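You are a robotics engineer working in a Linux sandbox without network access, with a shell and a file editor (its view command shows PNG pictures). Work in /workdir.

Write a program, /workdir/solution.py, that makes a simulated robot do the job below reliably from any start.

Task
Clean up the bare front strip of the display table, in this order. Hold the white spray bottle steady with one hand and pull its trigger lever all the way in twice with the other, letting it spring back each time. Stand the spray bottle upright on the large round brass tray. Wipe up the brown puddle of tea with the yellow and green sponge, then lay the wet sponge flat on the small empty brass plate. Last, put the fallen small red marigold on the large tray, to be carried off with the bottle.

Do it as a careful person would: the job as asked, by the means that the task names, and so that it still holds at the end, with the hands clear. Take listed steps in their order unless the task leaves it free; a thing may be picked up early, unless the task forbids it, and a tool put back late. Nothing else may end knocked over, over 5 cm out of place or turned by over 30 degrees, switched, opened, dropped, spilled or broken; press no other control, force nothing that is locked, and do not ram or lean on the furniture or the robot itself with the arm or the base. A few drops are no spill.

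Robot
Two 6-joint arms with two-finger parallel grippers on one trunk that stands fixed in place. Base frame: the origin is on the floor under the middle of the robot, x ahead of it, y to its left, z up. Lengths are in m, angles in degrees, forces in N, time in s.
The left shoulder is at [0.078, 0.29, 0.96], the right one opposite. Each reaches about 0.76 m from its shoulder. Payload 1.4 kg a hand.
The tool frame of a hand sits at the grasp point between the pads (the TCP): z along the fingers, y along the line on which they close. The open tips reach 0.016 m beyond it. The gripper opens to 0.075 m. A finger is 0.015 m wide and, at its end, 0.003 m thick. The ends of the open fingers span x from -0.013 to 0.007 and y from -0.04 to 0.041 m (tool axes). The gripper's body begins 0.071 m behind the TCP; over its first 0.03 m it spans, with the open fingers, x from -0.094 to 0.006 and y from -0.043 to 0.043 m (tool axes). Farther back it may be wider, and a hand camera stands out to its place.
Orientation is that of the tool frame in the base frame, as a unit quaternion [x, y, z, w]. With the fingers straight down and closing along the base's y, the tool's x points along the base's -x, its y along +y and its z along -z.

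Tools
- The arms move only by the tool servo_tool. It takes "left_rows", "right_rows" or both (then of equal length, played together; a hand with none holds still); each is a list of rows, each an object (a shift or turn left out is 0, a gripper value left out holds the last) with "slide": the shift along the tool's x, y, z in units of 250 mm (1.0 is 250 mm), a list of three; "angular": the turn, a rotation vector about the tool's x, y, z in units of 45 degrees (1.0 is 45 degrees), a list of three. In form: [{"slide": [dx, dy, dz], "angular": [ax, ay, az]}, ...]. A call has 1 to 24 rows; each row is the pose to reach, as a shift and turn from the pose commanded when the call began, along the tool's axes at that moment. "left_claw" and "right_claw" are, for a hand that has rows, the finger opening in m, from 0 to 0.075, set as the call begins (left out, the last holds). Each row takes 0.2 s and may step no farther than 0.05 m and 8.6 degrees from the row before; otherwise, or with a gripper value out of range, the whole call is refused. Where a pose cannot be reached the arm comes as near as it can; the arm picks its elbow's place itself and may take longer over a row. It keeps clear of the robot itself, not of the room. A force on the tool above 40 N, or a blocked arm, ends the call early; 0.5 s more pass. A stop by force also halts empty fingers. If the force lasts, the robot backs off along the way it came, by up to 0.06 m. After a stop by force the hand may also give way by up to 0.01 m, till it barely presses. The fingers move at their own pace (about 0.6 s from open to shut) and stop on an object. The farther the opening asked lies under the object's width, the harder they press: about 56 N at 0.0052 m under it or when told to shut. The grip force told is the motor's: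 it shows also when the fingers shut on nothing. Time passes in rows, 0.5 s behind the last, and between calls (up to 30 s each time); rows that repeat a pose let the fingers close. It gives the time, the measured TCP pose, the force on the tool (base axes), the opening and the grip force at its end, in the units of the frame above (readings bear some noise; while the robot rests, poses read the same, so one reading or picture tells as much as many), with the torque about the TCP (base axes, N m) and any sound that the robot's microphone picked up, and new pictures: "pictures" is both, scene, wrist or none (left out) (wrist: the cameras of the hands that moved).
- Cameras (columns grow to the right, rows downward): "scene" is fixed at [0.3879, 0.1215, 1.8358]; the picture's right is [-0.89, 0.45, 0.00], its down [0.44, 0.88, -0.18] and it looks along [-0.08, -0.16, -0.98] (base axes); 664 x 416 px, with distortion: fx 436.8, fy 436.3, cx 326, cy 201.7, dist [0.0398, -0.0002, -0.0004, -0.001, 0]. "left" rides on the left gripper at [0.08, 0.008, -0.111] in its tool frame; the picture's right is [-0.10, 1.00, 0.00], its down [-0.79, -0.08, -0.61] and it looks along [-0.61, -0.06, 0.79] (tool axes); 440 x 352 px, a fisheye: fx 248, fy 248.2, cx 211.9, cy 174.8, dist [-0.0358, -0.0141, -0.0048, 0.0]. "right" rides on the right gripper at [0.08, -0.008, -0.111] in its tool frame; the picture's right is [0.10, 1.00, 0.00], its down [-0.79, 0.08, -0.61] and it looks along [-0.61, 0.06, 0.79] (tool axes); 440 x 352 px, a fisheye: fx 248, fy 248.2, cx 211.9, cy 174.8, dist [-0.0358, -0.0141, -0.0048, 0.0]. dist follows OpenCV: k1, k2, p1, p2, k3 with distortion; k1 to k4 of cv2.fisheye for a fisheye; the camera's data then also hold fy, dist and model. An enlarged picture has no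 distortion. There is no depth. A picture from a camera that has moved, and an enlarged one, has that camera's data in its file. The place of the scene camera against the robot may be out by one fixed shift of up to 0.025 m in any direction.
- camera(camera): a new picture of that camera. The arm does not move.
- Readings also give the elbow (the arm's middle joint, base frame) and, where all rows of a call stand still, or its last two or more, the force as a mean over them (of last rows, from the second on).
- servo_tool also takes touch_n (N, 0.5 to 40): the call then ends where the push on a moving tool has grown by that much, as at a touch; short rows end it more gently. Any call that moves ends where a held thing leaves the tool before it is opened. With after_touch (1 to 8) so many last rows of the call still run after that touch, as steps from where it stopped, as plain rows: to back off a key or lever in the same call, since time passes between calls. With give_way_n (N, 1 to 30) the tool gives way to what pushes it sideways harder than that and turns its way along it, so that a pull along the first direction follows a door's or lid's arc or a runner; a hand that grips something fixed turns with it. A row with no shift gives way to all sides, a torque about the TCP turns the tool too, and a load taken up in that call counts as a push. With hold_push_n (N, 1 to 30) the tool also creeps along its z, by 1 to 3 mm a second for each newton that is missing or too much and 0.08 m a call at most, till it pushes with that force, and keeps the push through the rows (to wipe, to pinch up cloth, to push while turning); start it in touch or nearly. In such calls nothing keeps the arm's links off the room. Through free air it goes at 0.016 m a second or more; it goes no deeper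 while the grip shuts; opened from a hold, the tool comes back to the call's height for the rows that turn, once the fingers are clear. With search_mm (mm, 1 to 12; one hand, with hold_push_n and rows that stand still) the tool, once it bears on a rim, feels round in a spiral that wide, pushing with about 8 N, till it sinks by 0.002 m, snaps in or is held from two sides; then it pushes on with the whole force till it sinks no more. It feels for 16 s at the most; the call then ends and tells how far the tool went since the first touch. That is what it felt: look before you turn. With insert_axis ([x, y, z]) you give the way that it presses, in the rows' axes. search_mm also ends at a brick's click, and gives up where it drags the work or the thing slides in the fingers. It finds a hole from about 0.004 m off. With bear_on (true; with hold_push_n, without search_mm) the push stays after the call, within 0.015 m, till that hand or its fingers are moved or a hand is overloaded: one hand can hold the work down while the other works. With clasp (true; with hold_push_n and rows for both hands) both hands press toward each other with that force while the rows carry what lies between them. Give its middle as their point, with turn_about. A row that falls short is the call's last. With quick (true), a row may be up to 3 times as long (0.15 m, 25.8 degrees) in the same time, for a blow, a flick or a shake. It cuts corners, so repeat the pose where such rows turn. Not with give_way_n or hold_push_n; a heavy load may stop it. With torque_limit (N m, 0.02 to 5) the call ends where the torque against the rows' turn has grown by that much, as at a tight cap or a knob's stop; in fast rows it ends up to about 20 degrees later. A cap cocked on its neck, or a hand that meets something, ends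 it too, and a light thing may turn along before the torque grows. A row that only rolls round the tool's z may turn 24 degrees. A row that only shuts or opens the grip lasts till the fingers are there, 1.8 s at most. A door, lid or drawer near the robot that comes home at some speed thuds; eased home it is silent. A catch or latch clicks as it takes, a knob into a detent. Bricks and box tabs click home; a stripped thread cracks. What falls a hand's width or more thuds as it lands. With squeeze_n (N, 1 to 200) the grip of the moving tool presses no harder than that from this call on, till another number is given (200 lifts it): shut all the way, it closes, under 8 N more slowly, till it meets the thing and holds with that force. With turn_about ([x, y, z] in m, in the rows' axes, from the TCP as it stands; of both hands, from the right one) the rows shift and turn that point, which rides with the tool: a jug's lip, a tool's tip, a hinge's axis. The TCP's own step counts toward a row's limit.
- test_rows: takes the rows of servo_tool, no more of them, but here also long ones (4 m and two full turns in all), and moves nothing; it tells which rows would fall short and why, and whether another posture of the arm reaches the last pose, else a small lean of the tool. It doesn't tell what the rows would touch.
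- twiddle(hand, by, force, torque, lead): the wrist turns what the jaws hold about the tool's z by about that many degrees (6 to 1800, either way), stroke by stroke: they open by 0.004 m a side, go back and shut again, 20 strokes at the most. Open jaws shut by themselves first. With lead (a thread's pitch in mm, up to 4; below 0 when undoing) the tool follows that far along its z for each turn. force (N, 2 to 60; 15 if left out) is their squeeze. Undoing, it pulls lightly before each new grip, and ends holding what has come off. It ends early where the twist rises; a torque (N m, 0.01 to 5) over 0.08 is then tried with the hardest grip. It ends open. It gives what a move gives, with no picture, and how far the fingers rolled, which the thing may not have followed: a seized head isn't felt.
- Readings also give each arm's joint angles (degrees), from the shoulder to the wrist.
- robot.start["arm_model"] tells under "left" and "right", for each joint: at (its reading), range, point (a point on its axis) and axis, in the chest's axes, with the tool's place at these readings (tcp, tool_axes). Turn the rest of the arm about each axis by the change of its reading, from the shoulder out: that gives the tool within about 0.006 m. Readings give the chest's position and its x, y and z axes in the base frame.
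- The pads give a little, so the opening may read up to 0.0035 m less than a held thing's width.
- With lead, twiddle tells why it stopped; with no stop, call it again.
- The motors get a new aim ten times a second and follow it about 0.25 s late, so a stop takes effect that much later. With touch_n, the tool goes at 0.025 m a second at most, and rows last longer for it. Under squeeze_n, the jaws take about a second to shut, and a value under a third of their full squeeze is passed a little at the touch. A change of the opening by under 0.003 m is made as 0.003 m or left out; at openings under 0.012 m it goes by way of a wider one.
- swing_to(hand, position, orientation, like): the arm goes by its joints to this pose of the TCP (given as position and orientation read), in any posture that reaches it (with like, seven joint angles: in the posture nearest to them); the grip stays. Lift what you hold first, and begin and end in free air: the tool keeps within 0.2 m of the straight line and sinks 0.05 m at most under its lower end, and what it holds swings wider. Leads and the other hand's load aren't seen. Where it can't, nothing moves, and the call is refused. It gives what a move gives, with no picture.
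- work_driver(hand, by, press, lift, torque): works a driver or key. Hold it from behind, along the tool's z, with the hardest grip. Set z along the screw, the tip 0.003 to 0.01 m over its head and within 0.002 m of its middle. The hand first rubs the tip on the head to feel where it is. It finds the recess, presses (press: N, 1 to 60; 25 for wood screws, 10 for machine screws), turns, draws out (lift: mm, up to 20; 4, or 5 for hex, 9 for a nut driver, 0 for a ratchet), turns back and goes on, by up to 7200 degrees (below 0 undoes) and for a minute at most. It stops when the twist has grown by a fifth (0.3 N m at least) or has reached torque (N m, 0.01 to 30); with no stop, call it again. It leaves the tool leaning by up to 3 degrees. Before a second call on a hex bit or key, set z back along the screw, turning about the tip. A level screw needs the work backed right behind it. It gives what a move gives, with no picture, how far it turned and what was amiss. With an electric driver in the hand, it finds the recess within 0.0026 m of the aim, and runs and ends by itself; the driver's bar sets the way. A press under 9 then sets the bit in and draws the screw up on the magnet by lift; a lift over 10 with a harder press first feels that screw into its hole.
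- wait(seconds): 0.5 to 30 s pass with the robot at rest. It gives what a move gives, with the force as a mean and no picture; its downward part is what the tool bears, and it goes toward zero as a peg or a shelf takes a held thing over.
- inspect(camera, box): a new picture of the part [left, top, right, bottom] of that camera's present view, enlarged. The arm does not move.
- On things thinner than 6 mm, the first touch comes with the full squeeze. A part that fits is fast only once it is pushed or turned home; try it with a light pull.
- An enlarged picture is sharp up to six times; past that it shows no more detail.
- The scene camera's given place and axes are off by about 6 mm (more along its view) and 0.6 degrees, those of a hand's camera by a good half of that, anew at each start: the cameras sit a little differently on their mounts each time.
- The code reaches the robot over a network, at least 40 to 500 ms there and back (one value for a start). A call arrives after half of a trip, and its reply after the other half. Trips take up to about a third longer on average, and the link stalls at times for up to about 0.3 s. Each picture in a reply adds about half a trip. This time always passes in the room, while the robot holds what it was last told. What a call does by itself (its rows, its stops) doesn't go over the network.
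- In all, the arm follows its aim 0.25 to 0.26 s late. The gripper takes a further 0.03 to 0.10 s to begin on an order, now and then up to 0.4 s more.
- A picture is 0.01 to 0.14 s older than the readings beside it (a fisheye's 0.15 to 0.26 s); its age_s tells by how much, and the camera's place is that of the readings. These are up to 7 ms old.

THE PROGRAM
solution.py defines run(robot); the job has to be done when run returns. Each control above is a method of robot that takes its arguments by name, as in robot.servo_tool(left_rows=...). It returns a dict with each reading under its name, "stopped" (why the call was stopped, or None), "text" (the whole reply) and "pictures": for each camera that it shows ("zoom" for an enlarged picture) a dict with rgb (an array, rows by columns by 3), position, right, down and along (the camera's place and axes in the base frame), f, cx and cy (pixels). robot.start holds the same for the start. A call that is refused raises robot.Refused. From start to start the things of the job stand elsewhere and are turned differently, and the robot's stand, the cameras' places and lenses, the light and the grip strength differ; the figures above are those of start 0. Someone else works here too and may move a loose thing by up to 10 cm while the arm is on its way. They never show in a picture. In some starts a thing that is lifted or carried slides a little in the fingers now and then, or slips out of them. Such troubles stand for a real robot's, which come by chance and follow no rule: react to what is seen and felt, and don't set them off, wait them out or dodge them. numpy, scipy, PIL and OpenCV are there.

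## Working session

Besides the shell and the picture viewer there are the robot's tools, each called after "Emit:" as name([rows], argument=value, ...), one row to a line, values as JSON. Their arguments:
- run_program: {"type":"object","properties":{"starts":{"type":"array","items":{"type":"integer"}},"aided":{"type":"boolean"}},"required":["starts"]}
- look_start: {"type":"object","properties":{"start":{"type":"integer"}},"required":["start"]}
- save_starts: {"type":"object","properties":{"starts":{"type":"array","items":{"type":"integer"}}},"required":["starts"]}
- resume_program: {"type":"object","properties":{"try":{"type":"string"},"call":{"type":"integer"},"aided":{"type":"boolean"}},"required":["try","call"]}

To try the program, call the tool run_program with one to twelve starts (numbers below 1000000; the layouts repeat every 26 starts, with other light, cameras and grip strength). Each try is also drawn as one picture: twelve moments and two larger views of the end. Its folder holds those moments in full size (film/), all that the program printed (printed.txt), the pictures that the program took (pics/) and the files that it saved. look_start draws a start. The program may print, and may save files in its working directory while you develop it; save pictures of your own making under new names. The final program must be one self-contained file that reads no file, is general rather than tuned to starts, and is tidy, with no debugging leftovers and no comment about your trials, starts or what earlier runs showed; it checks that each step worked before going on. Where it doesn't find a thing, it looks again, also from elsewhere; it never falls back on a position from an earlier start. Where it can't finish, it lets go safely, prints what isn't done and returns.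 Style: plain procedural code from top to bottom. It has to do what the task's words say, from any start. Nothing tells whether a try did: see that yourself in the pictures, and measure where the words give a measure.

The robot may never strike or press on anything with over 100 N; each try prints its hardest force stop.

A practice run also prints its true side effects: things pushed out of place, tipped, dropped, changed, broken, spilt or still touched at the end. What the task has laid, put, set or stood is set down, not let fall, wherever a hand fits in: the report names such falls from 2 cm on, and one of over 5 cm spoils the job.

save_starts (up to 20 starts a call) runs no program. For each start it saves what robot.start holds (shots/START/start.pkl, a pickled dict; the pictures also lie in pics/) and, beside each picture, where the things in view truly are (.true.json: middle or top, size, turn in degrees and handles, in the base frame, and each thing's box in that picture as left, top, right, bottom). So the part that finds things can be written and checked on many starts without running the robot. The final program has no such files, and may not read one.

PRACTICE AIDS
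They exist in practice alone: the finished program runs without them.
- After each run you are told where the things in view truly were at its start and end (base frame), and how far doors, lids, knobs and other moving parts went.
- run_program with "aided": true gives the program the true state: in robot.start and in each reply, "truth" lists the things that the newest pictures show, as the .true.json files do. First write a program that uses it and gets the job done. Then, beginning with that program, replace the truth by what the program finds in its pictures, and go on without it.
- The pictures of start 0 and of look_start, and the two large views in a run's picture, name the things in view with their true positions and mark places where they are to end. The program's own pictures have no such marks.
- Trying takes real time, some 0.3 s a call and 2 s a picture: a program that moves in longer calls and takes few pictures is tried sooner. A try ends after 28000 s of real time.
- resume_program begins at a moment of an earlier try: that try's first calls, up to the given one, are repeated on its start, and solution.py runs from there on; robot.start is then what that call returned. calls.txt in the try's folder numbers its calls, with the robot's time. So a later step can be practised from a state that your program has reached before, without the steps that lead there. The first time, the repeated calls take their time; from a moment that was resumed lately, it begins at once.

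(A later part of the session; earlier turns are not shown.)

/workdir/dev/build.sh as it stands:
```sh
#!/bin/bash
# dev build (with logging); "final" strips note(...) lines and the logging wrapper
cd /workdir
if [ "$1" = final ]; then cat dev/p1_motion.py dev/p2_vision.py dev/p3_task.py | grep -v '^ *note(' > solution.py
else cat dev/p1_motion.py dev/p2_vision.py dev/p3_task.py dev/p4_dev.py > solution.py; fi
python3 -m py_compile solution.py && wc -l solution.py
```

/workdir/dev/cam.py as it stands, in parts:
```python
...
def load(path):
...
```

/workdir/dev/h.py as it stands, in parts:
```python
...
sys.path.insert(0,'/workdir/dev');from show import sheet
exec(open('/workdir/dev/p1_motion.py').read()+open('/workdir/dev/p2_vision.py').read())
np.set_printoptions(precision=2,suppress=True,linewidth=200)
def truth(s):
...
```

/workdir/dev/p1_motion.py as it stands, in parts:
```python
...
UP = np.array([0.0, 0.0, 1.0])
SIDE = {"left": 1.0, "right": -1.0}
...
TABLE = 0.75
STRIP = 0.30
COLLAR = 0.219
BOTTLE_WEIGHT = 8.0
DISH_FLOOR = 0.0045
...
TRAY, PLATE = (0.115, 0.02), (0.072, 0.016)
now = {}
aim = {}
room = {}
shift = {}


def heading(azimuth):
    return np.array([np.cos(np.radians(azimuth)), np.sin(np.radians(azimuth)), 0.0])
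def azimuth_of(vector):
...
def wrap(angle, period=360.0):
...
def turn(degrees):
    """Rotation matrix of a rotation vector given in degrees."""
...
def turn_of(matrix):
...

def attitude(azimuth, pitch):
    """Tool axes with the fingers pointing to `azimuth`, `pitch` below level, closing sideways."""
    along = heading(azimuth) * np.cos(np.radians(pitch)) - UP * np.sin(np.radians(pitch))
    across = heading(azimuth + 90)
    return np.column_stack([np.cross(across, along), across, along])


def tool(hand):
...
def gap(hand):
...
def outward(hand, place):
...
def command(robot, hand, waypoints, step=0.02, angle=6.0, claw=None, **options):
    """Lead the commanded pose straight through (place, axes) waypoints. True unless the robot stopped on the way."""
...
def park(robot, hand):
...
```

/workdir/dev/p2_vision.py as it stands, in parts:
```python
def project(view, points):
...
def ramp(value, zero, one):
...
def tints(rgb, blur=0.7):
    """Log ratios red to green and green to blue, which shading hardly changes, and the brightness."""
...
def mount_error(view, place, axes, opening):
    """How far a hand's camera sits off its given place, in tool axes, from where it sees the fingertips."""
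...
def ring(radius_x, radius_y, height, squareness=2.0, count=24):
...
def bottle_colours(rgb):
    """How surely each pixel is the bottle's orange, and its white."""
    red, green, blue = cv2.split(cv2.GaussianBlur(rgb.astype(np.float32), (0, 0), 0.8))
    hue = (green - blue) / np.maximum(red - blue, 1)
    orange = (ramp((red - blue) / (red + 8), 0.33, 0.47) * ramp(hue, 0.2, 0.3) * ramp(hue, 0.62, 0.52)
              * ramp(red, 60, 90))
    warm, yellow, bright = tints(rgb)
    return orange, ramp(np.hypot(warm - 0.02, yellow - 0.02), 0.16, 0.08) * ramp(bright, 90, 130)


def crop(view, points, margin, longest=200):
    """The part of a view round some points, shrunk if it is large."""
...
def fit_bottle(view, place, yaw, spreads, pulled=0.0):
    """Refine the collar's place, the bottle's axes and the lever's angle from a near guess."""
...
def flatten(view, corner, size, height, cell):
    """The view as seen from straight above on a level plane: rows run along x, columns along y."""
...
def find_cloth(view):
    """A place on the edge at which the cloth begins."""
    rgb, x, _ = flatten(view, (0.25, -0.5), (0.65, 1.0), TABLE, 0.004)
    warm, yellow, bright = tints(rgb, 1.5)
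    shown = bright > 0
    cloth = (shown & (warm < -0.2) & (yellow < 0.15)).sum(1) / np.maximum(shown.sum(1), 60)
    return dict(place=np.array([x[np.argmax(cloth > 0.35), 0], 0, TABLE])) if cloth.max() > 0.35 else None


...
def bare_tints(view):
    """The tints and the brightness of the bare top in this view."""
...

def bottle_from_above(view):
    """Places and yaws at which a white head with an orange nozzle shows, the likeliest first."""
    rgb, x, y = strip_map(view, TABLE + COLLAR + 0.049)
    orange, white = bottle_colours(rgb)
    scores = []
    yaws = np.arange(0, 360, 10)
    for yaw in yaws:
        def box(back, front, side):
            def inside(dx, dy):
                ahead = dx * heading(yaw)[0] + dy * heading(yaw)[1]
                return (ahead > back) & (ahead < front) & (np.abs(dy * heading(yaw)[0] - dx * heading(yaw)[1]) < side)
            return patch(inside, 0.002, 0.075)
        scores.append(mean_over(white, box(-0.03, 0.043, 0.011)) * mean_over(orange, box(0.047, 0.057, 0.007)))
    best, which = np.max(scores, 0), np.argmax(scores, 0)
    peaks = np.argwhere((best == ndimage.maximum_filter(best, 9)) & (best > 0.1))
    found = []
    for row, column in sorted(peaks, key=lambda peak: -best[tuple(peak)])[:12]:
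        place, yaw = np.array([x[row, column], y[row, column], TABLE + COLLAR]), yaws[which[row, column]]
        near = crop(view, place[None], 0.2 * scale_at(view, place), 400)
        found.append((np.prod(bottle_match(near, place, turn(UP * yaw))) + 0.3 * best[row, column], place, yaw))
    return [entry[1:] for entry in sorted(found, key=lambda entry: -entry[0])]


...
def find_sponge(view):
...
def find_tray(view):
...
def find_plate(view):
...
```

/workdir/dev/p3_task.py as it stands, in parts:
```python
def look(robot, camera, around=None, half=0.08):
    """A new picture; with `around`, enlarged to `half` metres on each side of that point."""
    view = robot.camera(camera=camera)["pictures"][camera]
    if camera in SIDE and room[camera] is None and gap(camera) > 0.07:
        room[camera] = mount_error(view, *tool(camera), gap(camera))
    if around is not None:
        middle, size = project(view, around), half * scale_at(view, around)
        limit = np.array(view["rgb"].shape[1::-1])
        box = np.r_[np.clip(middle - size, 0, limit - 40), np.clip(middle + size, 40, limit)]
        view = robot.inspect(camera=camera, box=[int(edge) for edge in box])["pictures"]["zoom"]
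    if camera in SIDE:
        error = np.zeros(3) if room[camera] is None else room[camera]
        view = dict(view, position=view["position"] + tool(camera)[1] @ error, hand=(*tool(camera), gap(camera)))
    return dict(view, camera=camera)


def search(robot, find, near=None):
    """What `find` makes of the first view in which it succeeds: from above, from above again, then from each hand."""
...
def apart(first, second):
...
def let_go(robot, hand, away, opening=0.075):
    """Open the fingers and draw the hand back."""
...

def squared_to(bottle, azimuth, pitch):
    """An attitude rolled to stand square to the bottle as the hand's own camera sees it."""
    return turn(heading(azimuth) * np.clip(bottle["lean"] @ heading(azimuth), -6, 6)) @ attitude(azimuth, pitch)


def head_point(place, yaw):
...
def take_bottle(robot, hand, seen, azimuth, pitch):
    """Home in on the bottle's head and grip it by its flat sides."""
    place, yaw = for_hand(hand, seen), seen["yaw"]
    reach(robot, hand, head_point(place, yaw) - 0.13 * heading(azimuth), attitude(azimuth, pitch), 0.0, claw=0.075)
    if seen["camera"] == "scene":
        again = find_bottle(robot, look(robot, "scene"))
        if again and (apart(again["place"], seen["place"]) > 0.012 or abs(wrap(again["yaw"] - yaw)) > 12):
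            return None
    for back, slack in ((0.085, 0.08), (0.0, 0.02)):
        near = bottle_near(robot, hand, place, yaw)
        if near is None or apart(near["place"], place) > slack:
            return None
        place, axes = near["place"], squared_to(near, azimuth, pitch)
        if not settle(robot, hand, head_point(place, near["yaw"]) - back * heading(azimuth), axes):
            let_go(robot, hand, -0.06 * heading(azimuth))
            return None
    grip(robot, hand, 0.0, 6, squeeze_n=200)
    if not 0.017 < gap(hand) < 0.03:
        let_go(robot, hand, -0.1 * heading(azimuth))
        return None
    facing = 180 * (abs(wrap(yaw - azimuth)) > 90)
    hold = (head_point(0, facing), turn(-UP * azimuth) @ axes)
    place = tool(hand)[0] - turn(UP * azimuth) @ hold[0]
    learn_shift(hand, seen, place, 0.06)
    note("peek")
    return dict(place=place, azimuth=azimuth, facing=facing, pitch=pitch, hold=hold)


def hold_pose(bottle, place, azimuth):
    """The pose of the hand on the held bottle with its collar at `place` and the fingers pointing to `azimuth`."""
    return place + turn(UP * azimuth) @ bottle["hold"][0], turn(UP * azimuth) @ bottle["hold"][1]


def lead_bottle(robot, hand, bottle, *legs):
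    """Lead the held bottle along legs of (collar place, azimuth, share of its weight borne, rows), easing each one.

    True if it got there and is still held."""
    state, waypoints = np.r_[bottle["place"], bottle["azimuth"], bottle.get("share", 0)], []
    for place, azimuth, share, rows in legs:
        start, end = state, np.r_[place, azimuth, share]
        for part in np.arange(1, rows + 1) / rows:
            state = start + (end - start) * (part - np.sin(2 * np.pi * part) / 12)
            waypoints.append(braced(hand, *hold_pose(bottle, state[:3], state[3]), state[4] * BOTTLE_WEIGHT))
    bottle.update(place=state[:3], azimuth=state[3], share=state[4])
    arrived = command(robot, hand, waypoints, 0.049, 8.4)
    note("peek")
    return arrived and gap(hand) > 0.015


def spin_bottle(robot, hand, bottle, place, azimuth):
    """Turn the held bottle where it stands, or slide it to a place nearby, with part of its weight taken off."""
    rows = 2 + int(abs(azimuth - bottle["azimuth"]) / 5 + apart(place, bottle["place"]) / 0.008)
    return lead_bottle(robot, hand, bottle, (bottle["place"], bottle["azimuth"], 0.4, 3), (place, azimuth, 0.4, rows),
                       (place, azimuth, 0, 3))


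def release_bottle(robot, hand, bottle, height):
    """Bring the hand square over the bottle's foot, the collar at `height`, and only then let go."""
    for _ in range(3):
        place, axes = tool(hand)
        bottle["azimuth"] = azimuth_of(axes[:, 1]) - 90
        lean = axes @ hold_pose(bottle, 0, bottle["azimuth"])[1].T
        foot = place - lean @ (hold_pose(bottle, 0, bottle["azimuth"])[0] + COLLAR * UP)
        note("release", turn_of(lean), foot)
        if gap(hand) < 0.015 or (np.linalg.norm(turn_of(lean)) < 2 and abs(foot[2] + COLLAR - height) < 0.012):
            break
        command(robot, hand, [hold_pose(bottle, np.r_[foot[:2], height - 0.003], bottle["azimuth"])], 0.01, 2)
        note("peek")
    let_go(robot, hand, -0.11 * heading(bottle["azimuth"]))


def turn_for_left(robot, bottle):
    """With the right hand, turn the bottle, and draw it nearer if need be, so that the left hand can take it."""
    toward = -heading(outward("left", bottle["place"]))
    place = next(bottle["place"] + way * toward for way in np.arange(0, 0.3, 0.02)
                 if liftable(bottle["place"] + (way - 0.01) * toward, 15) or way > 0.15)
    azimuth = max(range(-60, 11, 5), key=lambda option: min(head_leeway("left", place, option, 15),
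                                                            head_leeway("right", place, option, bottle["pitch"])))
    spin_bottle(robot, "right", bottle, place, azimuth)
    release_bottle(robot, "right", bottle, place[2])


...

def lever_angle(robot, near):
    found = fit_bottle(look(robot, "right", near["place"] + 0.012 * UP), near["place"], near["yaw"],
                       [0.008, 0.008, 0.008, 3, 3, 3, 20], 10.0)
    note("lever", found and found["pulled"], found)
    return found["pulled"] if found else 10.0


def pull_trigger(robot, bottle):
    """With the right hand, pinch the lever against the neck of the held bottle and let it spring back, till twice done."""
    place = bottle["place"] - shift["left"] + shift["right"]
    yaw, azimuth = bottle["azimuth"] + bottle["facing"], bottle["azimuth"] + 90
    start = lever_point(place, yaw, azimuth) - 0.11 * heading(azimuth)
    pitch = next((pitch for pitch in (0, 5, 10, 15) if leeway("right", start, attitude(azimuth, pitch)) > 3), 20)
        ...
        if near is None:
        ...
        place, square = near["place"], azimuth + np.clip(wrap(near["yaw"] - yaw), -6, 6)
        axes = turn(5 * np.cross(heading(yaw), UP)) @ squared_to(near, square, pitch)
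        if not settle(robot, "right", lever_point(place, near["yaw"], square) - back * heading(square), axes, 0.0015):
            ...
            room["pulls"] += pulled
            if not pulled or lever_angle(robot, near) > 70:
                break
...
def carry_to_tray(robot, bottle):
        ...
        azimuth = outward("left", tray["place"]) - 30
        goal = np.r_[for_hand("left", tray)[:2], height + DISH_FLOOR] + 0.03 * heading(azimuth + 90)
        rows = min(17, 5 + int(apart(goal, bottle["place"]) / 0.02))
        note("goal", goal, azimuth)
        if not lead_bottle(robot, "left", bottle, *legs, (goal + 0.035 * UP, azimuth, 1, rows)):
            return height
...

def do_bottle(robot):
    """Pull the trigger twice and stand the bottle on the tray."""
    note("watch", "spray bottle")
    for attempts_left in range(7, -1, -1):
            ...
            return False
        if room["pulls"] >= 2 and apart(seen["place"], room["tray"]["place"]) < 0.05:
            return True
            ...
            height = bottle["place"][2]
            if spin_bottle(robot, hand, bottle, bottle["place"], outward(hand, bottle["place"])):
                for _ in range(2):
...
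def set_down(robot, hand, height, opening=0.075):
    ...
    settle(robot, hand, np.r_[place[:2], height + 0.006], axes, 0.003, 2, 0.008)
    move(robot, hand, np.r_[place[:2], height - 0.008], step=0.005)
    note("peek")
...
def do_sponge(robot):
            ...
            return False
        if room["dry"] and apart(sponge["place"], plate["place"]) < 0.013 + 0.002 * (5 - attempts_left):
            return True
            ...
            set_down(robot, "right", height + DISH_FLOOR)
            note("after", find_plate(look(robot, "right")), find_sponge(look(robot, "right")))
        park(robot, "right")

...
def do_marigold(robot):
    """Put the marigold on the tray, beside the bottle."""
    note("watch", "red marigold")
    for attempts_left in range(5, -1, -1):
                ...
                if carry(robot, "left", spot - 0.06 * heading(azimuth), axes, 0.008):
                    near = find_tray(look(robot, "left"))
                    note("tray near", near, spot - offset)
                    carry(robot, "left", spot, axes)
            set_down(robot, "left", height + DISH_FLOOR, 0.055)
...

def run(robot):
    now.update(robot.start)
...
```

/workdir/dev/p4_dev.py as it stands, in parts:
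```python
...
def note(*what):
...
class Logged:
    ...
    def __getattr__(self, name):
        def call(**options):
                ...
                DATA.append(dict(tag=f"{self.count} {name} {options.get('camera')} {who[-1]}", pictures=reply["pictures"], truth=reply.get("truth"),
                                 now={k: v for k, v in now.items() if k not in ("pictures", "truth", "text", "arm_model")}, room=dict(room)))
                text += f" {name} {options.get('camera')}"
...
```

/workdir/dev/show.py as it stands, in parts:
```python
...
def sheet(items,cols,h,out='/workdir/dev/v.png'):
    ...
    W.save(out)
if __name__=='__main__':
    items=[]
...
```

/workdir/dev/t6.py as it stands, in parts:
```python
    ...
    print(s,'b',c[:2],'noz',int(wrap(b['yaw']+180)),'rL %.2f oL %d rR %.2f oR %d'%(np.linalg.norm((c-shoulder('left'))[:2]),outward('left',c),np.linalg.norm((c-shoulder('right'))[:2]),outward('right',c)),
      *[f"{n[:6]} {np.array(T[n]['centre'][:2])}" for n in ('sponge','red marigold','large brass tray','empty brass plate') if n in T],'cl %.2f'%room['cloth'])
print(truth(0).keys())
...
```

```bash
cd /workdir && python3 - <<'E'
import re
def sub(path,old,new,n=1):
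    s=open(path).read(); assert s.count(old)>=1,(path,old); assert n==0 or s.count(old)==n,(old,s.count(old)); open(path,'w').write(s.replace(old,new))
p1,p2,p3='dev/p1_motion.py','dev/p2_vision.py','dev/p3_task.py'
sub(p1,"STRIP = 0.30\n","STRIP = 0.30\nMARBLE_TINTS = (0.12, 0.10)\n")
sub(p1,"shift = {}\n","shift = {}\nmount = {}\nbalance = {}\n")
sub(p2,'''def bottle_from_above(view):''','''def colour_curves(view):
    """Curves for red, green and blue that give the bare top its own pink, whatever the camera's colour cast."""
    *cast, bright = bare_tints(view)
    if bright > 245 or np.abs(np.subtract(cast, MARBLE_TINTS)).max() > 0.2:
        cast = MARBLE_TINTS
    seen, true = (np.exp([warm, 0, -yellow]) for warm, yellow in (cast, MARBLE_TINTS))
    knots = np.column_stack([seen / seen.max(), true / true.max()]) * bright
    return np.uint8([[np.interp(np.arange(256), [0, old, 255], [0, new, 255]) for old, new in knots]]).transpose(0, 2, 1)


def bottle_from_above(view):''')
sub(p3,'''    if camera in SIDE and room[camera] is None and gap(camera) > 0.07:
        room[camera] = mount_error(view, *tool(camera), gap(camera))''','''    if camera in SIDE and mount[camera] is None and gap(camera) > 0.07:
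        mount[camera] = mount_error(view, *tool(camera), gap(camera))''')
sub(p3,'''        error = np.zeros(3) if room[camera] is None else room[camera]
        view = dict(view, position=view["position"] + tool(camera)[1] @ error, hand=(*tool(camera), gap(camera)))
    return dict(view, camera=camera)''','''        error = np.zeros(3) if mount[camera] is None else mount[camera]
        view = dict(view, position=view["position"] + tool(camera)[1] @ error, hand=(*tool(camera), gap(camera)))
    return dict(view, camera=camera, rgb=cv2.LUT(view["rgb"], balance[camera]) if balance else view["rgb"])''')
# hold pose with fading roll
sub(p3,'''def squared_to(bottle, azimuth, pitch):
    """An attitude rolled to stand square to the bottle as the hand's own camera sees it."""
    return turn(heading(azimuth) * np.clip(bottle["lean"] @ heading(azimuth), -6, 6)) @ attitude(azimuth, pitch)
''','''def roll_to(bottle, azimuth):
    """The roll that sets a hand square to the bottle as its own camera sees it."""
    return np.clip(bottle["lean"] @ heading(azimuth), -6, 6)
''')
sub(p1,'''def attitude(azimuth, pitch):
    """Tool axes with the fingers pointing to `azimuth`, `pitch` below level, closing sideways."""
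    along = heading(azimuth) * np.cos(np.radians(pitch)) - UP * np.sin(np.radians(pitch))
    across = heading(azimuth + 90)
    return np.column_stack([np.cross(across, along), across, along])''','''def attitude(azimuth, pitch, roll=0.0):
    """Tool axes with the fingers pointing to `azimuth`, `pitch` below level, closing sideways."""
    along = heading(azimuth) * np.cos(np.radians(pitch)) - UP * np.sin(np.radians(pitch))
    across = heading(azimuth + 90)
    return turn(roll * heading(azimuth)) @ np.column_stack([np.cross(across, along), across, along])''')
sub(p3,'''        place, axes = near["place"], squared_to(near, azimuth, pitch)
''','''        place, axes = near["place"], attitude(azimuth, pitch, roll_to(near, azimuth))
''')
sub(p3,'''    hold = (head_point(0, facing), turn(-UP * azimuth) @ axes)
    place = tool(hand)[0] - turn(UP * azimuth) @ hold[0]
''','''    place = tool(hand)[0] - head_point(0, azimuth + facing)
''')
sub(p3,'''    return dict(place=place, azimuth=azimuth, facing=facing, pitch=pitch, hold=hold)


def hold_pose(bottle, place, azimuth):
    """The pose of the hand on the held bottle with its collar at `place` and the fingers pointing to `azimuth`."""
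    return place + turn(UP * azimuth) @ bottle["hold"][0], turn(UP * azimuth) @ bottle["hold"][1]


def lead_bottle(robot, hand, bottle, *legs):''','''    return dict(hand=hand, place=place, azimuth=azimuth, share=0, facing=facing, pitch=pitch,
                roll=roll_to(near, azimuth), swerve=azimuth - outward(hand, place))


def hold_pose(bottle, place, azimuth):
    """The pose of the hand on the upright bottle with its collar at `place` and the fingers pointing to `azimuth`.

    The roll measured at the grip counts for less the farther the wrist has turned since."""
    turned = azimuth - outward(bottle["hand"], place) - bottle["swerve"]
    roll = bottle["roll"] * max(0, np.cos(np.radians(turned)))
    return head_point(place, azimuth + bottle["facing"]), attitude(azimuth, bottle["pitch"], roll)


def lead_bottle(robot, bottle, *legs):''')
sub(p3,'''    state, waypoints = np.r_[bottle["place"], bottle["azimuth"], bottle.get("share", 0)], []''','''    hand, state, waypoints = bottle["hand"], np.r_[bottle["place"], bottle["azimuth"], bottle["share"]], []''')
sub(p3,"def spin_bottle(robot, hand, bottle, place, azimuth):","def spin_bottle(robot, bottle, place, azimuth):")
sub(p3,'''    return lead_bottle(robot, hand, bottle, (bottle["place"], bottle["azimuth"], 0.4, 3), (place, azimuth, 0.4, rows),''','''    return lead_bottle(robot, bottle, (bottle["place"], bottle["azimuth"], 0.4, 3), (place, azimuth, 0.4, rows),''')
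sub(p3,'''def release_bottle(robot, hand, bottle, height):
    """Bring the hand square over the bottle's foot, the collar at `height`, and only then let go."""
    for _ in range(3):
        place, axes = tool(hand)
        bottle["azimuth"] = azimuth_of(axes[:, 1]) - 90
        lean = axes @ hold_pose(bottle, 0, bottle["azimuth"])[1].T
        foot = place - lean @ (hold_pose(bottle, 0, bottle["azimuth"])[0] + COLLAR * UP)
        note("release", turn_of(lean), foot)
        if gap(hand) < 0.015 or (np.linalg.norm(turn_of(lean)) < 2 and abs(foot[2] + COLLAR - height) < 0.012):
            break
        command(robot, hand, [hold_pose(bottle, np.r_[foot[:2], height - 0.003], bottle["azimuth"])], 0.01, 2)
        note("peek")
    let_go(robot, hand, -0.11 * heading(bottle["azimuth"]))
''','''def release_bottle(robot, bottle, height):
    """Bring the hand square over the bottle's foot, the collar at `height`, and only then let go."""
    hand = bottle["hand"]
    for _ in range(3):
        place, axes = tool(hand)
        azimuth = azimuth_of(axes[:, 1]) - 90
        lean = axes @ hold_pose(bottle, place, azimuth)[1].T
        foot = place - lean @ head_point(COLLAR * UP, azimuth + bottle["facing"])
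        note("release", turn_of(lean), foot)
        if gap(hand) < 0.015 or (np.linalg.norm(turn_of(lean)) < 3 and foot[2] + COLLAR < height + 0.012):
            break
        command(robot, hand, [hold_pose(bottle, np.r_[foot[:2], height - 0.003], azimuth)], 0.01, 2)
        note("peek")
    let_go(robot, hand, -0.11 * heading(azimuth))
''')
sub(p3,'''    spin_bottle(robot, "right", bottle, place, azimuth)
    release_bottle(robot, "right", bottle, place[2])''','''    spin_bottle(robot, bottle, place, azimuth)
    release_bottle(robot, bottle, place[2])''')
sub(p3,'''def lever_angle(robot, near):
    found = fit_bottle(look(robot, "right", near["place"] + 0.012 * UP), near["place"], near["yaw"],
                       [0.008, 0.008, 0.008, 3, 3, 3, 20], 10.0)
    note("lever", found and found["pulled"], found)
    return found["pulled"] if found else 10.0
''','''def lever_is_back(robot, near):
    found = fit_bottle(look(robot, "right", near["place"] + 0.012 * UP), near["place"], near["yaw"],
                       [0.008, 0.008, 0.008, 3, 3, 3, 20], 10.0)
    note("lever", found and found["pulled"], found and found["match"])
    return found is not None and found["pulled"] < 8
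''')
sub(p3,'''@ squared_to(near, square, pitch)''','''@ attitude(square, pitch, roll_to(near, square))''')
sub(p3,'''        lever_angle(robot, near)
        while''','''        while''')
sub(p3,'''            lever_angle(robot, near)
            grip''','''            grip''')
sub(p3,'''if not pulled or lever_angle(robot, near) > 70:''','''if not (pulled and lever_is_back(robot, near)):''')
sub(p3,'lead_bottle(robot, "left", bottle,','lead_bottle(robot, bottle,',2)
sub(p3,"height + DISH_FLOOR] + 0.03 * heading(azimuth + 90)","height + DISH_FLOOR] + 0.025 * heading(azimuth + 90)")
sub(p3,'''def do_bottle(robot):''','''def stands_on(tray, bottle):
    foot = ring(0.053, 0.029, 0, 2.6) @ turn(UP * bottle["yaw"]).T + bottle["place"]
    note("foot reach", max(apart(point, tray["place"]) for point in foot))
    return max(apart(point, tray["place"]) for point in foot) < TRAY[0] - 0.016


def do_bottle(robot):''')
sub(p3,'''apart(seen["place"], room["tray"]["place"]) < 0.05:''','''stands_on(room["tray"], seen):''')
sub(p3,'''spin_bottle(robot, hand, bottle, bottle["place"]''','''spin_bottle(robot, bottle, bottle["place"]''')
sub(p3,'''release_bottle(robot, hand, bottle, height)
        park''','''release_bottle(robot, bottle, height)
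        park''')
sub(p3,"height - 0.008], step=0.005)","height - 0.003], step=0.005)")
sub(p3,'''            note("after", find_plate(look(robot, "right")), find_sponge(look(robot, "right")))
''','''            room["laid"] += 1
''')
sub(p3,'''< 0.013 + 0.002 * (5 - attempts_left):''','''< 0.011 + 0.002 * room["laid"]:''')
sub(p3,'''                    near = find_tray(look(robot, "left"))
                    note("tray near", near, spot - offset)
''','')
s=open(p3).read()
s=s[:s.index("def run(robot):")]+'''def get_ready(robot):
    """Clear the view, find the strip and learn each camera's colours."""
    for hand in SIDE:
        park(robot, hand)
    cloth = search(robot, find_cloth)
    if cloth:
        room["cloth"] = cloth["place"][0]
        views = dict(robot.start["pictures"], scene=look(robot, "scene"))
        balance.update({camera: colour_curves(view) for camera, view in views.items()})
    return cloth is not None


def run(robot):
    now.update(robot.start)
    room.update(pulls=0, puddle=None, dry=False, laid=0)
    balance.clear()
    for hand in SIDE:
        aim[hand], shift[hand] = tool(hand), np.zeros(3)
        mount[hand] = mount_error(robot.start["pictures"][hand], *tool(hand), gap(hand))
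    done = set()
    try:
        if get_ready(robot):
            for step in [do_bottle, do_sponge, do_marigold] * 2:
                done.discard(step)
                if not step(robot):
                    break
                done.add(step)
    except robot.Refused as refusal:
        print("A move was refused:", refusal)
    left_over = [text for text, finished in (
        ("pulling the trigger twice", room["pulls"] >= 2), ("standing the bottle on the tray", do_bottle in done),
        ("wiping up the tea", room["dry"]), ("laying the sponge on the plate", do_sponge in done),
        ("putting the marigold on the tray", do_marigold in done)) if not finished]
    print("Not done: " + "; ".join(left_over) if left_over else "The whole job is done.")
'''
open(p3,'w').write(s)
sub('dev/p4_dev.py',"room=dict(room))","room=dict(room, **mount), balance=dict(balance))")
E
dev/build.sh
cat > dev/t9.py <<'E'
exec(open('/workdir/dev/h.py').read())
D=pickle.load(open('/workdir/runs/016_start14/data.pkl','rb'))
room['cloth']=.598
V={d['tag'].split()[0]:list(d['pictures'].values())[0] for d in D}
lut=colour_curves(V['4']);print(lut.shape,lut.flags['C_CONTIGUOUS'])
items=[]
for k in ('4','6','53','137','165'):
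    v=dict(V[k],rgb=cv2.LUT(V[k]['rgb'],lut))
    g=bottle_from_above(v)
    print(k,[(p[:2],y) for p,y in g[:4]])
    for p,y in g[:2]:
        f=fit_bottle(v,p,y,[.01,.01,1e-4,15,.01,.01,.01]);print('   ',f['place'],f['yaw'],np.array(f['match']))
    print('   tray',find_tray(v))
    items.append((k,v['rgb']))
sheet(items[:4],2,416)
E
python3 dev/t9.py
```

```text
1255 solution.py
(1, 256, 3) False
4 [(array([ 0.48, -0.04]), np.int64(320)), (array([ 0.48, -0.13]), np.int64(340)), (array([ 0.53, -0.09]), np.int64(270)), (array([ 0.51, -0.02]), np.int64(280))]
    [ 0.48 -0.04  0.97] 317.21244969120386 [0.4  0.62]
    [ 0.48 -0.12  0.97] 332.31182635494656 [0.29 0.68]
   tray {'place': array([0.44, 0.19, 0.77]), 'yaw': np.float64(-6.162444953120132e-07), 'lean': array([ 0., -0.,  0.]), 'match': np.float32(0.92061347)}
6 [(array([ 0.48, -0.04]), np.int64(320)), (array([ 0.51, -0.02]), np.int64(280)), (array([ 0.48, -0.13]), np.int64(340)), (array([ 0.52, -0.02]), np.int64(270))]
    [ 0.48 -0.04  0.97] 317.93819422719304 [0.42 0.57]
    [ 0.51 -0.02  0.97] 280.2336948458181 [0.38 0.66]
   tray None
53 [(array([ 0.5 , -0.03]), np.int64(260)), (array([ 0.46, -0.04]), np.int64(300)), (array([ 0.51, -0.13]), np.int64(110)), (array([ 0.51, -0.03]), np.int64(250))]
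    [ 0.49 -0.03  0.97] 265.877920152013 [0.37 0.77]
    [ 0.46 -0.03  0.97] 300.8117761438335 [0.48 0.63]
   tray {'place': array([0.44, 0.19, 0.77]), 'yaw': np.float64(-2.6589074774039678e-06), 'lean': array([ 0., -0.,  0.]), 'match': np.float32(0.92126626)}
137 [(array([0.47, 0.2 ]), np.int64(140)), (array([0.46, 0.27]), np.int64(230)), (array([0.43, 0.28]), np.int64(270)), (array([0.48, 0.25]), np.int64(200))]
    [0.47 0.19 0.97] 136.12952646532386 [0.57 0.78]
    [0.46 0.27 0.97] 232.48351613706768 [0.36 0.72]
   tray {'place': array([0.44, 0.19, 0.77]), 'yaw': np.float64(-5.57495919944466e-07), 'lean': array([ 0., -0.,  0.]), 'match': np.float32(0.92352414)}
165 [(array([0.47, 0.2 ]), np.int64(140)), (array([0.43, 0.28]), np.int64(270)), (array([0.48, 0.25]), np.int64(200)), (array([ 0.52, -0.14]), np.int64(320))]
    [0.47 0.19 0.97] 135.9801207989496 [0.57 0.78]
    [0.43 0.28 0.97] 269.66863712255736 [0.34 0.69]
   tray {'place': array([0.44, 0.19, 0.77]), 'yaw': np.float64(-1.2504578450889605e-06), 'lean': array([ 0., -0.,  0.]), 'match': np.float32(0.92230165)}
```

```bash
cd /workdir && cat >> dev/t9.py <<'E'
items=[]
for k,src in (('6',V['6']),('137',crop(V['137'],np.array([[.47,.2,.9]]),60,400))):
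    v=dict(src,rgb=cv2.LUT(src['rgb'],lut));o,w=bottle_colours(v['rgb'])
    items+=[(k,v['rgb']),('ow',np.uint8(np.dstack([o,w,w*0])*255))]
sheet(items,2,416)
v=cv2.LUT(V['6']['rgb'],lut);print(v.shape)
px=project(V['6'],np.array([[.529,-.079,1.02],[.52,-.13,1.02],[.529,-.06,.87]])).astype(int)
for c,r in px: print(V['6']['rgb'][r,c],v[r,c])
print(lut[0,::32].T)
E
python3 dev/t9.py | tail -8
```

```text
   tray {'place': array([0.44, 0.19, 0.77]), 'yaw': np.float64(-1.2504578450889605e-06), 'lean': array([ 0., -0.,  0.]), 'match': np.float32(0.92230165)}
(415, 664, 3)
[235 255 255] [235 255 255]
[235 255 255] [235 255 255]
[220 243 255] [220 239 255]
[[  0  32  64  96 128 160 192 224]
 [  0  28  56  85 113 142 171 213]
 [  0  26  52  78 104 130 159 208]]
```

View /workdir/dev/v.png

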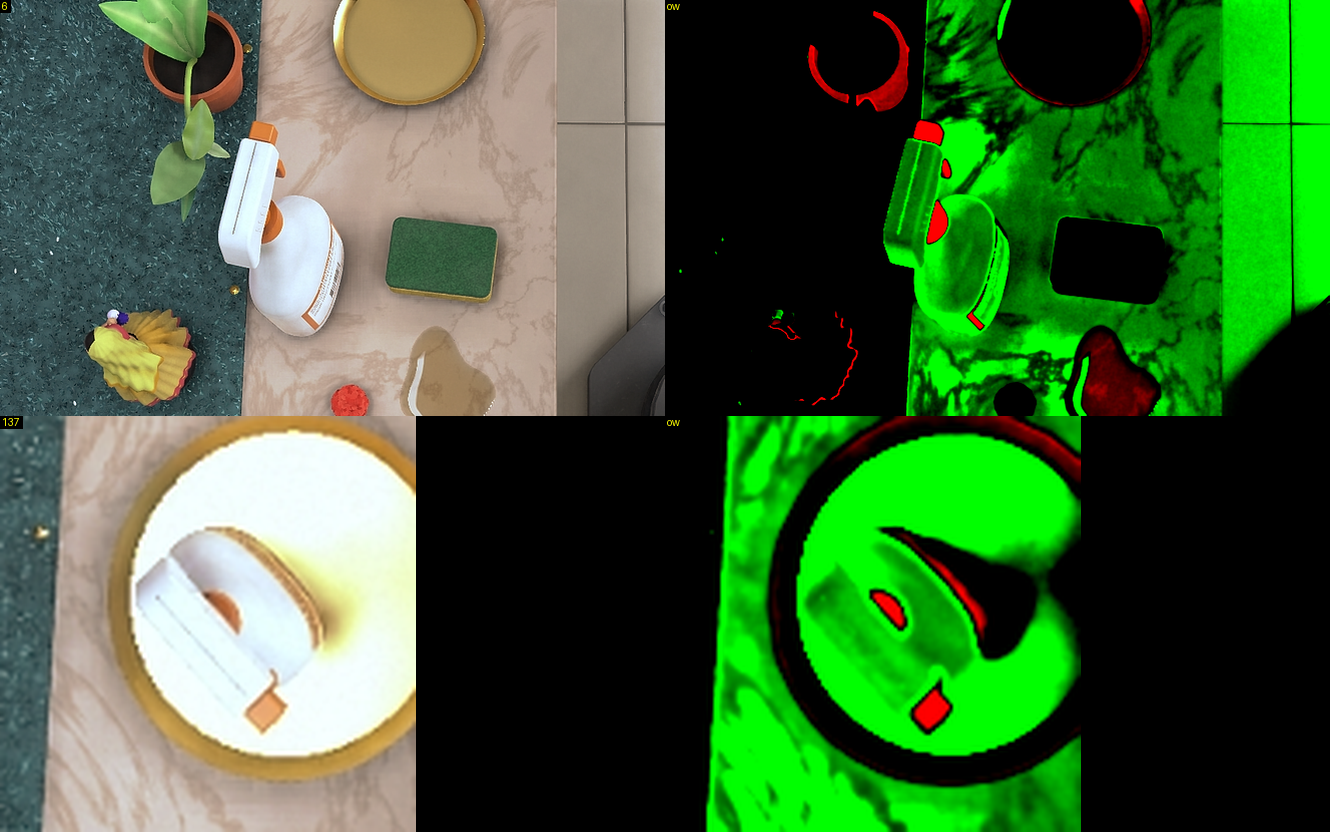

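```bash
cd /workdir && cat > dev/ed.py <<'E'
p1,p2,p3,p4='/workdir/dev/p1_motion.py','/workdir/dev/p2_vision.py','/workdir/dev/p3_task.py','/workdir/dev/p4_dev.py'
def sub(path,old,new,n=1):
    s=open(path).read(); assert s.count(old)==n,(old,s.count(old)); open(path,'w').write(s.replace(old,new))
E
python3 - <<'E'
exec(open('/workdir/dev/ed.py').read())
sub(p2,'''    return orange, ramp(np.hypot(warm - 0.02, yellow - 0.02), 0.16, 0.08) * ramp(bright, 90, 130)''','''    return orange, ramp(warm + yellow, 0.21, 0.11) * ramp(np.hypot(warm, yellow), 0.24, 0.16) * ramp(bright, 90, 130)''')
sub(p2,'''    return np.uint8([[np.interp(np.arange(256), [0, old, 255], [0, new, 255]) for old, new in knots]]).transpose(0, 2, 1)''','''    return np.dstack([np.interp(np.arange(256), [0, old, 255], [0, new, 255]) for old, new in knots]).astype(np.uint8)''')
E
python3 dev/t9.py | grep -v tray | head -15
cat > dev/t11.py <<'E'
exec(open('/workdir/dev/h.py').read())
import os
from multiprocessing import Pool
def job(a):
    s,cast=a
    S=pickle.load(open(f'/workdir/shots/{s}/start.pkl','rb'));v=S['pictures']['scene']
    v=dict(v,rgb=np.uint8(np.clip(v['rgb']*np.exp([cast[0],0,-cast[1]])*cast[2],0,255)))
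    c=find_cloth(v)
    if c is None: return f'{s} {cast} nocloth'
    room['cloth']=c['place'][0]
    v=dict(v,rgb=cv2.LUT(v['rgb'],colour_curves(v)))
    T=truth(s);t=T['spray bottle'];p=np.array(t['centre'])
    g=bottle_from_above(v)
    d=[k for k,(pl,y) in enumerate(g) if np.linalg.norm((pl-p)[:2])<0.04 and abs(wrap(y-t['yaw'],180))<20]
    out=[]
    if d[:1]!=[0]: out.append(f'rank {d[:1]}')
    for k,(pl,y) in enumerate(g[:4]):
        f=fit_bottle(v,pl,y,[.01,.01,1e-4,15,.01,.01,.01])
        if not f: continue
        good=np.linalg.norm((f['place']-p)[:2])<0.04 and abs(wrap(f['yaw']-t['yaw'],180))<10
        if d and k==d[0] and (f['match'][0]<.6 or f['match'][1]<.8): out.append(f'true {np.array(f["match"])}')
        if not good and f['match'][0]>.5 and f['match'][1]>.6: out.append(f'false {np.array(f["match"])}')
    for name,find in (('sponge',find_sponge),('large brass tray',find_tray),('small brass plate',find_plate),('red marigold',find_marigold)):
        if name not in T: continue
        f=find(v)
        if f and np.linalg.norm((f['place']-T[name]['centre'])[:2])>.04: out.append('WRONG '+name)
        if not f: out.append('no '+name.split()[-1])
    return f'{s} {cast} '+'; '.join(out) if out else None
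if __name__=='__main__':
    print(list(truth(0)))
    with Pool(os.cpu_count()) as P:
        for cast in ((0,0,1),(-.12,-.1,.9),(.1,.1,.95)):
            print(' | '.join(r.replace(str(cast),'') for r in P.map(job,[(s,cast) for s in range(40)]) if r),'\n')
E
nproc; time python3 dev/t11.py
```

```text
(1, 256, 3) True
4 [(array([ 0.54, -0.09]), np.int64(260)), (array([ 0.51, -0.09]), np.int64(290)), (array([ 0.54, -0.12]), np.int64(110)), (array([ 0.48, -0.03]), np.int64(310))]
    [ 0.54 -0.09  0.97] 259.2501255200674 [0.68 0.92]
    [ 0.51 -0.1   0.97] 295.7162824103826 [0.44 0.77]
6 [(array([ 0.54, -0.09]), np.int64(260)), (array([ 0.51, -0.09]), np.int64(290)), (array([ 0.53, -0.12]), np.int64(110)), (array([ 0.5 , -0.02]), np.int64(290))]
    [ 0.54 -0.09  0.97] 258.94252192402365 [0.83 0.95]
    [ 0.51 -0.09  0.97] 295.69844439875726 [0.41 0.75]
53 [(array([ 0.54, -0.1 ]), np.int64(160)), (array([ 0.49, -0.03]), np.int64(270)), (array([ 0.46, -0.04]), np.int64(300)), (array([ 0.51, -0.03]), np.int64(250))]
    [ 0.54 -0.11  0.97] 156.60163027447132 [0.62 0.94]
    [ 0.49 -0.03  0.97] 274.3220731394303 [0.42 0.66]
137 [(array([0.47, 0.2 ]), np.int64(140)), (array([0.44, 0.18]), np.int64(110)), (array([0.38, 0.21]), np.int64(20)), (array([0.48, 0.25]), np.int64(200))]
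    [0.47 0.19 0.97] 136.12952646532386 [0.57 0.98]
    [0.44 0.18 0.97] 100.54016693887091 [0.45 0.68]
165 [(array([0.47, 0.2 ]), np.int64(140)), (array([0.44, 0.18]), np.int64(110)), (array([0.38, 0.21]), np.int64(20)), (array([0.48, 0.25]), np.int64(200))]
    [0.47 0.19 0.97] 135.9801207989496 [0.57 0.98]
2
['spray bottle', 'spray bottle trigger', 'large brass tray', 'sponge', 'empty brass plate', 'red marigold', 'clay dancer figurine', 'yellow sari doll']
0  no marigold | 1  true [0.45 0.9 ] | 5  no marigold | 6  true [0.51 0.95] | 7  true [0.55 0.91] | 13  true [0.49 0.92] | 16  true [0.58 0.89] | 17  false [0.54 0.61] | 19  no sponge | 31  true [0.56 0.94] | 32  true [0.59 0.95] | 35  no sponge | 36  no sponge | 37  true [0.56 0.9 ] 

0  no marigold | 1  true [0.44 0.93] | 5  no marigold | 6  true [0.5  0.96] | 7  true [0.53 0.92] | 13  true [0.46 0.95] | 14  rank []; no sponge | 16  true [0.55 0.93] | 17  false [0.54 0.65] | 18  true [0.6  0.95] | 19  no sponge | 22  true [0.6  0.92] | 25  true [0.62 0.68] | 29  true [0.6  0.93] | 31  true [0.53 0.95] | 32  true [0.55 0.98] | 35  no sponge | 36  no sponge | 37  true [0.54 0.93] 

0  true [0.68 0.63]; no marigold | 1  nocloth | 2  true [0.76 0.26]; no sponge; no tray | 3  true [0.69 0.69]; no tray | 4  true [0.73 0.7 ] | 5  true [0.72 0.64]; no marigold | 6  true [0.52 0.7 ] | 7  true [0.57 0.71] | 8  true [0.72 0.7 ] | 9  true [0.69 0.75]; no tray | 10  true [0.76 0.71] | 11  true [0.76 0.16] | 12  true [0.66 0.79] | 13  true [0.54 0.58]; no sponge; no tray | 15  true [0.77 0.7 ] | 16  true [0.59 0.59] | 17  true [0.76 0.79] | 18  nocloth | 19  true [0.74 0.58]; no sponge | 20  true [0.75 0.55]; no sponge | 21  true [0.65 0.58] | 22  no tray | 23  nocloth | 24  nocloth | 25  true [0.71 0.69] | 26  true [0.71 0.57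] | 27  true [0.71 0.7 ] | 28  nocloth | 29  nocloth | 30  true [0.69 0.62] | 31  nocloth | 32  true [0.62 0.77] | 33  nocloth | 34  true [0.73 0.68]; WRONG sponge | 35  true [0.76 0.79]; no sponge | 36  true [0.77 0.69]; no sponge | 37  true [0.67 0.5 ]; no sponge; no tray | 38  true [0.71 0.59]; WRONG sponge 

real	1m24.186s
user	2m31.384s
sys	0m3.136s
```

```bash
cd /workdir && python3 - <<'E'
exec(open('/workdir/dev/ed.py').read())
s=open(p2).read()
a=s.index("def colour_curves");b=s.index("def bottle_from_above")
s=s[:a]+'''def colour_gains(view):
    """Gains for red, green and blue that give the bare top its own pink, whatever the camera's colour cast."""
    *cast, bright = bare_tints(view)
    warm, yellow = np.subtract(MARBLE_TINTS, cast)
    if bright > 245 or max(abs(warm), abs(yellow)) > 0.2:
        return np.ones(3)
    gains = np.exp([warm, 0, -yellow])
    return gains * min(1 / gains.min(), 245 / bright / gains[0])


'''+s[b:]
open(p2,'w').write(s)
sub(p2,'''    warm, yellow, bright = tints(rgb, 1.5)
    shown = bright > 0
    cloth = (shown & (warm < -0.2) & (yellow < 0.15)).sum(1)''','''    warm, _, bright = tints(rgb, 1.5)
    shown = bright > 0
    cloth = (shown & (warm < -0.2)).sum(1)''')
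sub(p3,'''rgb=cv2.LUT(view["rgb"], balance[camera]) if balance else view["rgb"])''','''rgb=np.uint8(np.minimum(view["rgb"] * balance[camera], 255)))''')
sub(p3,"colour_curves(view)","colour_gains(view)")
sub(p3,"    balance.clear()\n","    balance.update(dict.fromkeys(robot.start[\"pictures\"], np.ones(3)))\n")
t='/workdir/dev/t11.py'
sub(t,"""    v=dict(v,rgb=np.uint8(np.clip(v['rgb']*np.exp([cast[0],0,-cast[1]])*cast[2],0,255)))
""","""    room['cloth']=c0=find_cloth(v)['place'][0]
    if cast[0]:
        g=np.exp([cast[0],0,-cast[1]])*colour_gains(v);g=g/g.min()*cast[2]
        v=dict(v,rgb=np.uint8(np.where(v['rgb'].min(-1,keepdims=True)>250,255,np.clip(v['rgb']*g,0,255))))
""")
sub(t,"cv2.LUT(v['rgb'],colour_curves(v))","np.uint8(np.minimum(v['rgb']*colour_gains(v),255))")
sub(t,"if c is None:","if c is None or abs(c['place'][0]-c0)>.01:")
sub(t,"(-.12,-.1,.9),(.1,.1,.95)","(-.12,-.1,.92),(.11,.09,.85)")
sub(t,"small brass plate","empty brass plate")
sub(t,"f['match'][0]<.6 or","f['match'][0]<.5 or")
E
time python3 dev/t11.py
```

```text
['spray bottle', 'spray bottle trigger', 'large brass tray', 'sponge', 'empty brass plate', 'red marigold', 'clay dancer figurine', 'yellow sari doll']
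0  no marigold | 1  true [0.45 0.92] | 2  no plate | 5  no marigold | 13  true [0.48 0.92] | 17  false [0.54 0.61] | 19  no sponge | 35  no sponge | 36  no sponge | 38  no plate 

0  no marigold | 1  true [0.43 0.93] | 5  no marigold | 13  true [0.47 0.93] | 17  false [0.54 0.61] | 19  no sponge | 35  no sponge | 36  no sponge | 38  no plate 

0  nocloth | 1  nocloth | 2  nocloth | 5  nocloth | 6  nocloth | 8  nocloth | 11  nocloth | 12  nocloth | 13  nocloth | 14  nocloth | 15  nocloth | 16  nocloth | 18  nocloth | 19  nocloth | 21  nocloth | 22  nocloth | 23  nocloth | 24  nocloth | 25  nocloth | 26  nocloth | 27  nocloth | 28  nocloth | 29  nocloth | 31  nocloth | 32  nocloth | 33  nocloth | 34  nocloth | 35  no sponge | 36  nocloth | 37  nocloth | 38  nocloth | 39  nocloth 

real	1m13.155s
user	2m8.686s
sys	0m2.820s
```

```bash
cd /workdir && cat > dev/t12.py <<'E'
exec(open('/workdir/dev/h.py').read())
for s in (0,1,14,18,25):
    v=pickle.load(open(f'/workdir/shots/{s}/start.pkl','rb'))['pictures']['scene']
    c=find_cloth(v)['place'][0]
    for name,x0 in (('cloth',c+.02),('strip',c-.2),('front',.05)):
        rgb=flatten(v,(x0,-.4),(.15,.8),TABLE,.004)[0];w,y,b=tints(rgb,1.5)
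        print(s,name,np.percentile(w[b>0],[10,30,50,70,90]),np.median(y[b>0]).round(2),np.median(b).round(),end=' | ')
    print()
E
python3 dev/t12.py
```

```text
0 cloth [-0.32 -0.3  -0.29 -0.27  0.05] 0.0 88.0 | 0 strip [0.   0.04 0.13 0.13 0.16] 0.1 204.0 | 0 front [0.   0.01 0.02 0.02 0.05] -0.01 85.0 | 
1 cloth [-0.28 -0.26 -0.25 -0.24  0.05] 0.02 92.0 | 1 strip [0.   0.14 0.15 0.16 0.19] 0.12 208.0 | 1 front [0.01 0.04 0.04 0.05 0.07] 0.02 84.0 | 
14 cloth [-0.45 -0.44 -0.42 -0.4  -0.06] -0.09 105.0 | 14 strip [-0.04 -0.02  0.01  0.01  0.05] 0.01 179.0 | 14 front [-0.12 -0.11 -0.1  -0.08 -0.07] -0.09 92.0 | 
18 cloth [-0.25 -0.24 -0.22 -0.17  0.1 ] 0.05 78.0 | 18 strip [0.   0.16 0.18 0.2  0.22] 0.15 217.0 | 18 front [0.07 0.08 0.08 0.09 0.12] 0.06 90.0 | 
25 cloth [-0.31 -0.3  -0.29 -0.25  0.13] 0.02 60.0 | 25 strip [0.01 0.13 0.14 0.15 0.19] 0.11 142.0 | 25 front [0.01 0.03 0.03 0.04 0.06] 0.01 57.0 | 
```

```bash
cd /workdir && python3 - <<'E'
exec(open('/workdir/dev/ed.py').read())
sub(p2,'''    warm, _, bright = tints(rgb, 1.5)
    shown = bright > 0
    cloth = (shown & (warm < -0.2)).sum(1)''','''    warm, yellow, bright = tints(rgb, 1.5)
    shown = bright > 0
    cloth = (shown & (warm - yellow < -0.15) & (warm < -0.05)).sum(1)''')
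E
time python3 dev/t11.py; dev/build.sh
```

```text
['spray bottle', 'spray bottle trigger', 'large brass tray', 'sponge', 'empty brass plate', 'red marigold', 'clay dancer figurine', 'yellow sari doll']
0  no marigold | 1  true [0.44 0.92] | 5  no marigold | 13  true [0.48 0.93] | 19  no sponge | 35  no sponge | 36  no sponge | 38  no plate 

0  no marigold | 1  true [0.43 0.93] | 5  no marigold | 13  true [0.47 0.94] | 17  false [0.54 0.63] | 19  no sponge | 35  no sponge | 36  no sponge | 38  no plate 

0  no marigold | 1  true [0.45 0.91] | 5  no marigold | 15  true [0.77 0.8 ] | 17  false [0.55 0.6 ] | 19  no sponge | 35  no sponge | 36  no sponge | 38  no plate 

1255 solution.py
real	1m34.442s
user	2m51.538s
sys	0m3.334s
```

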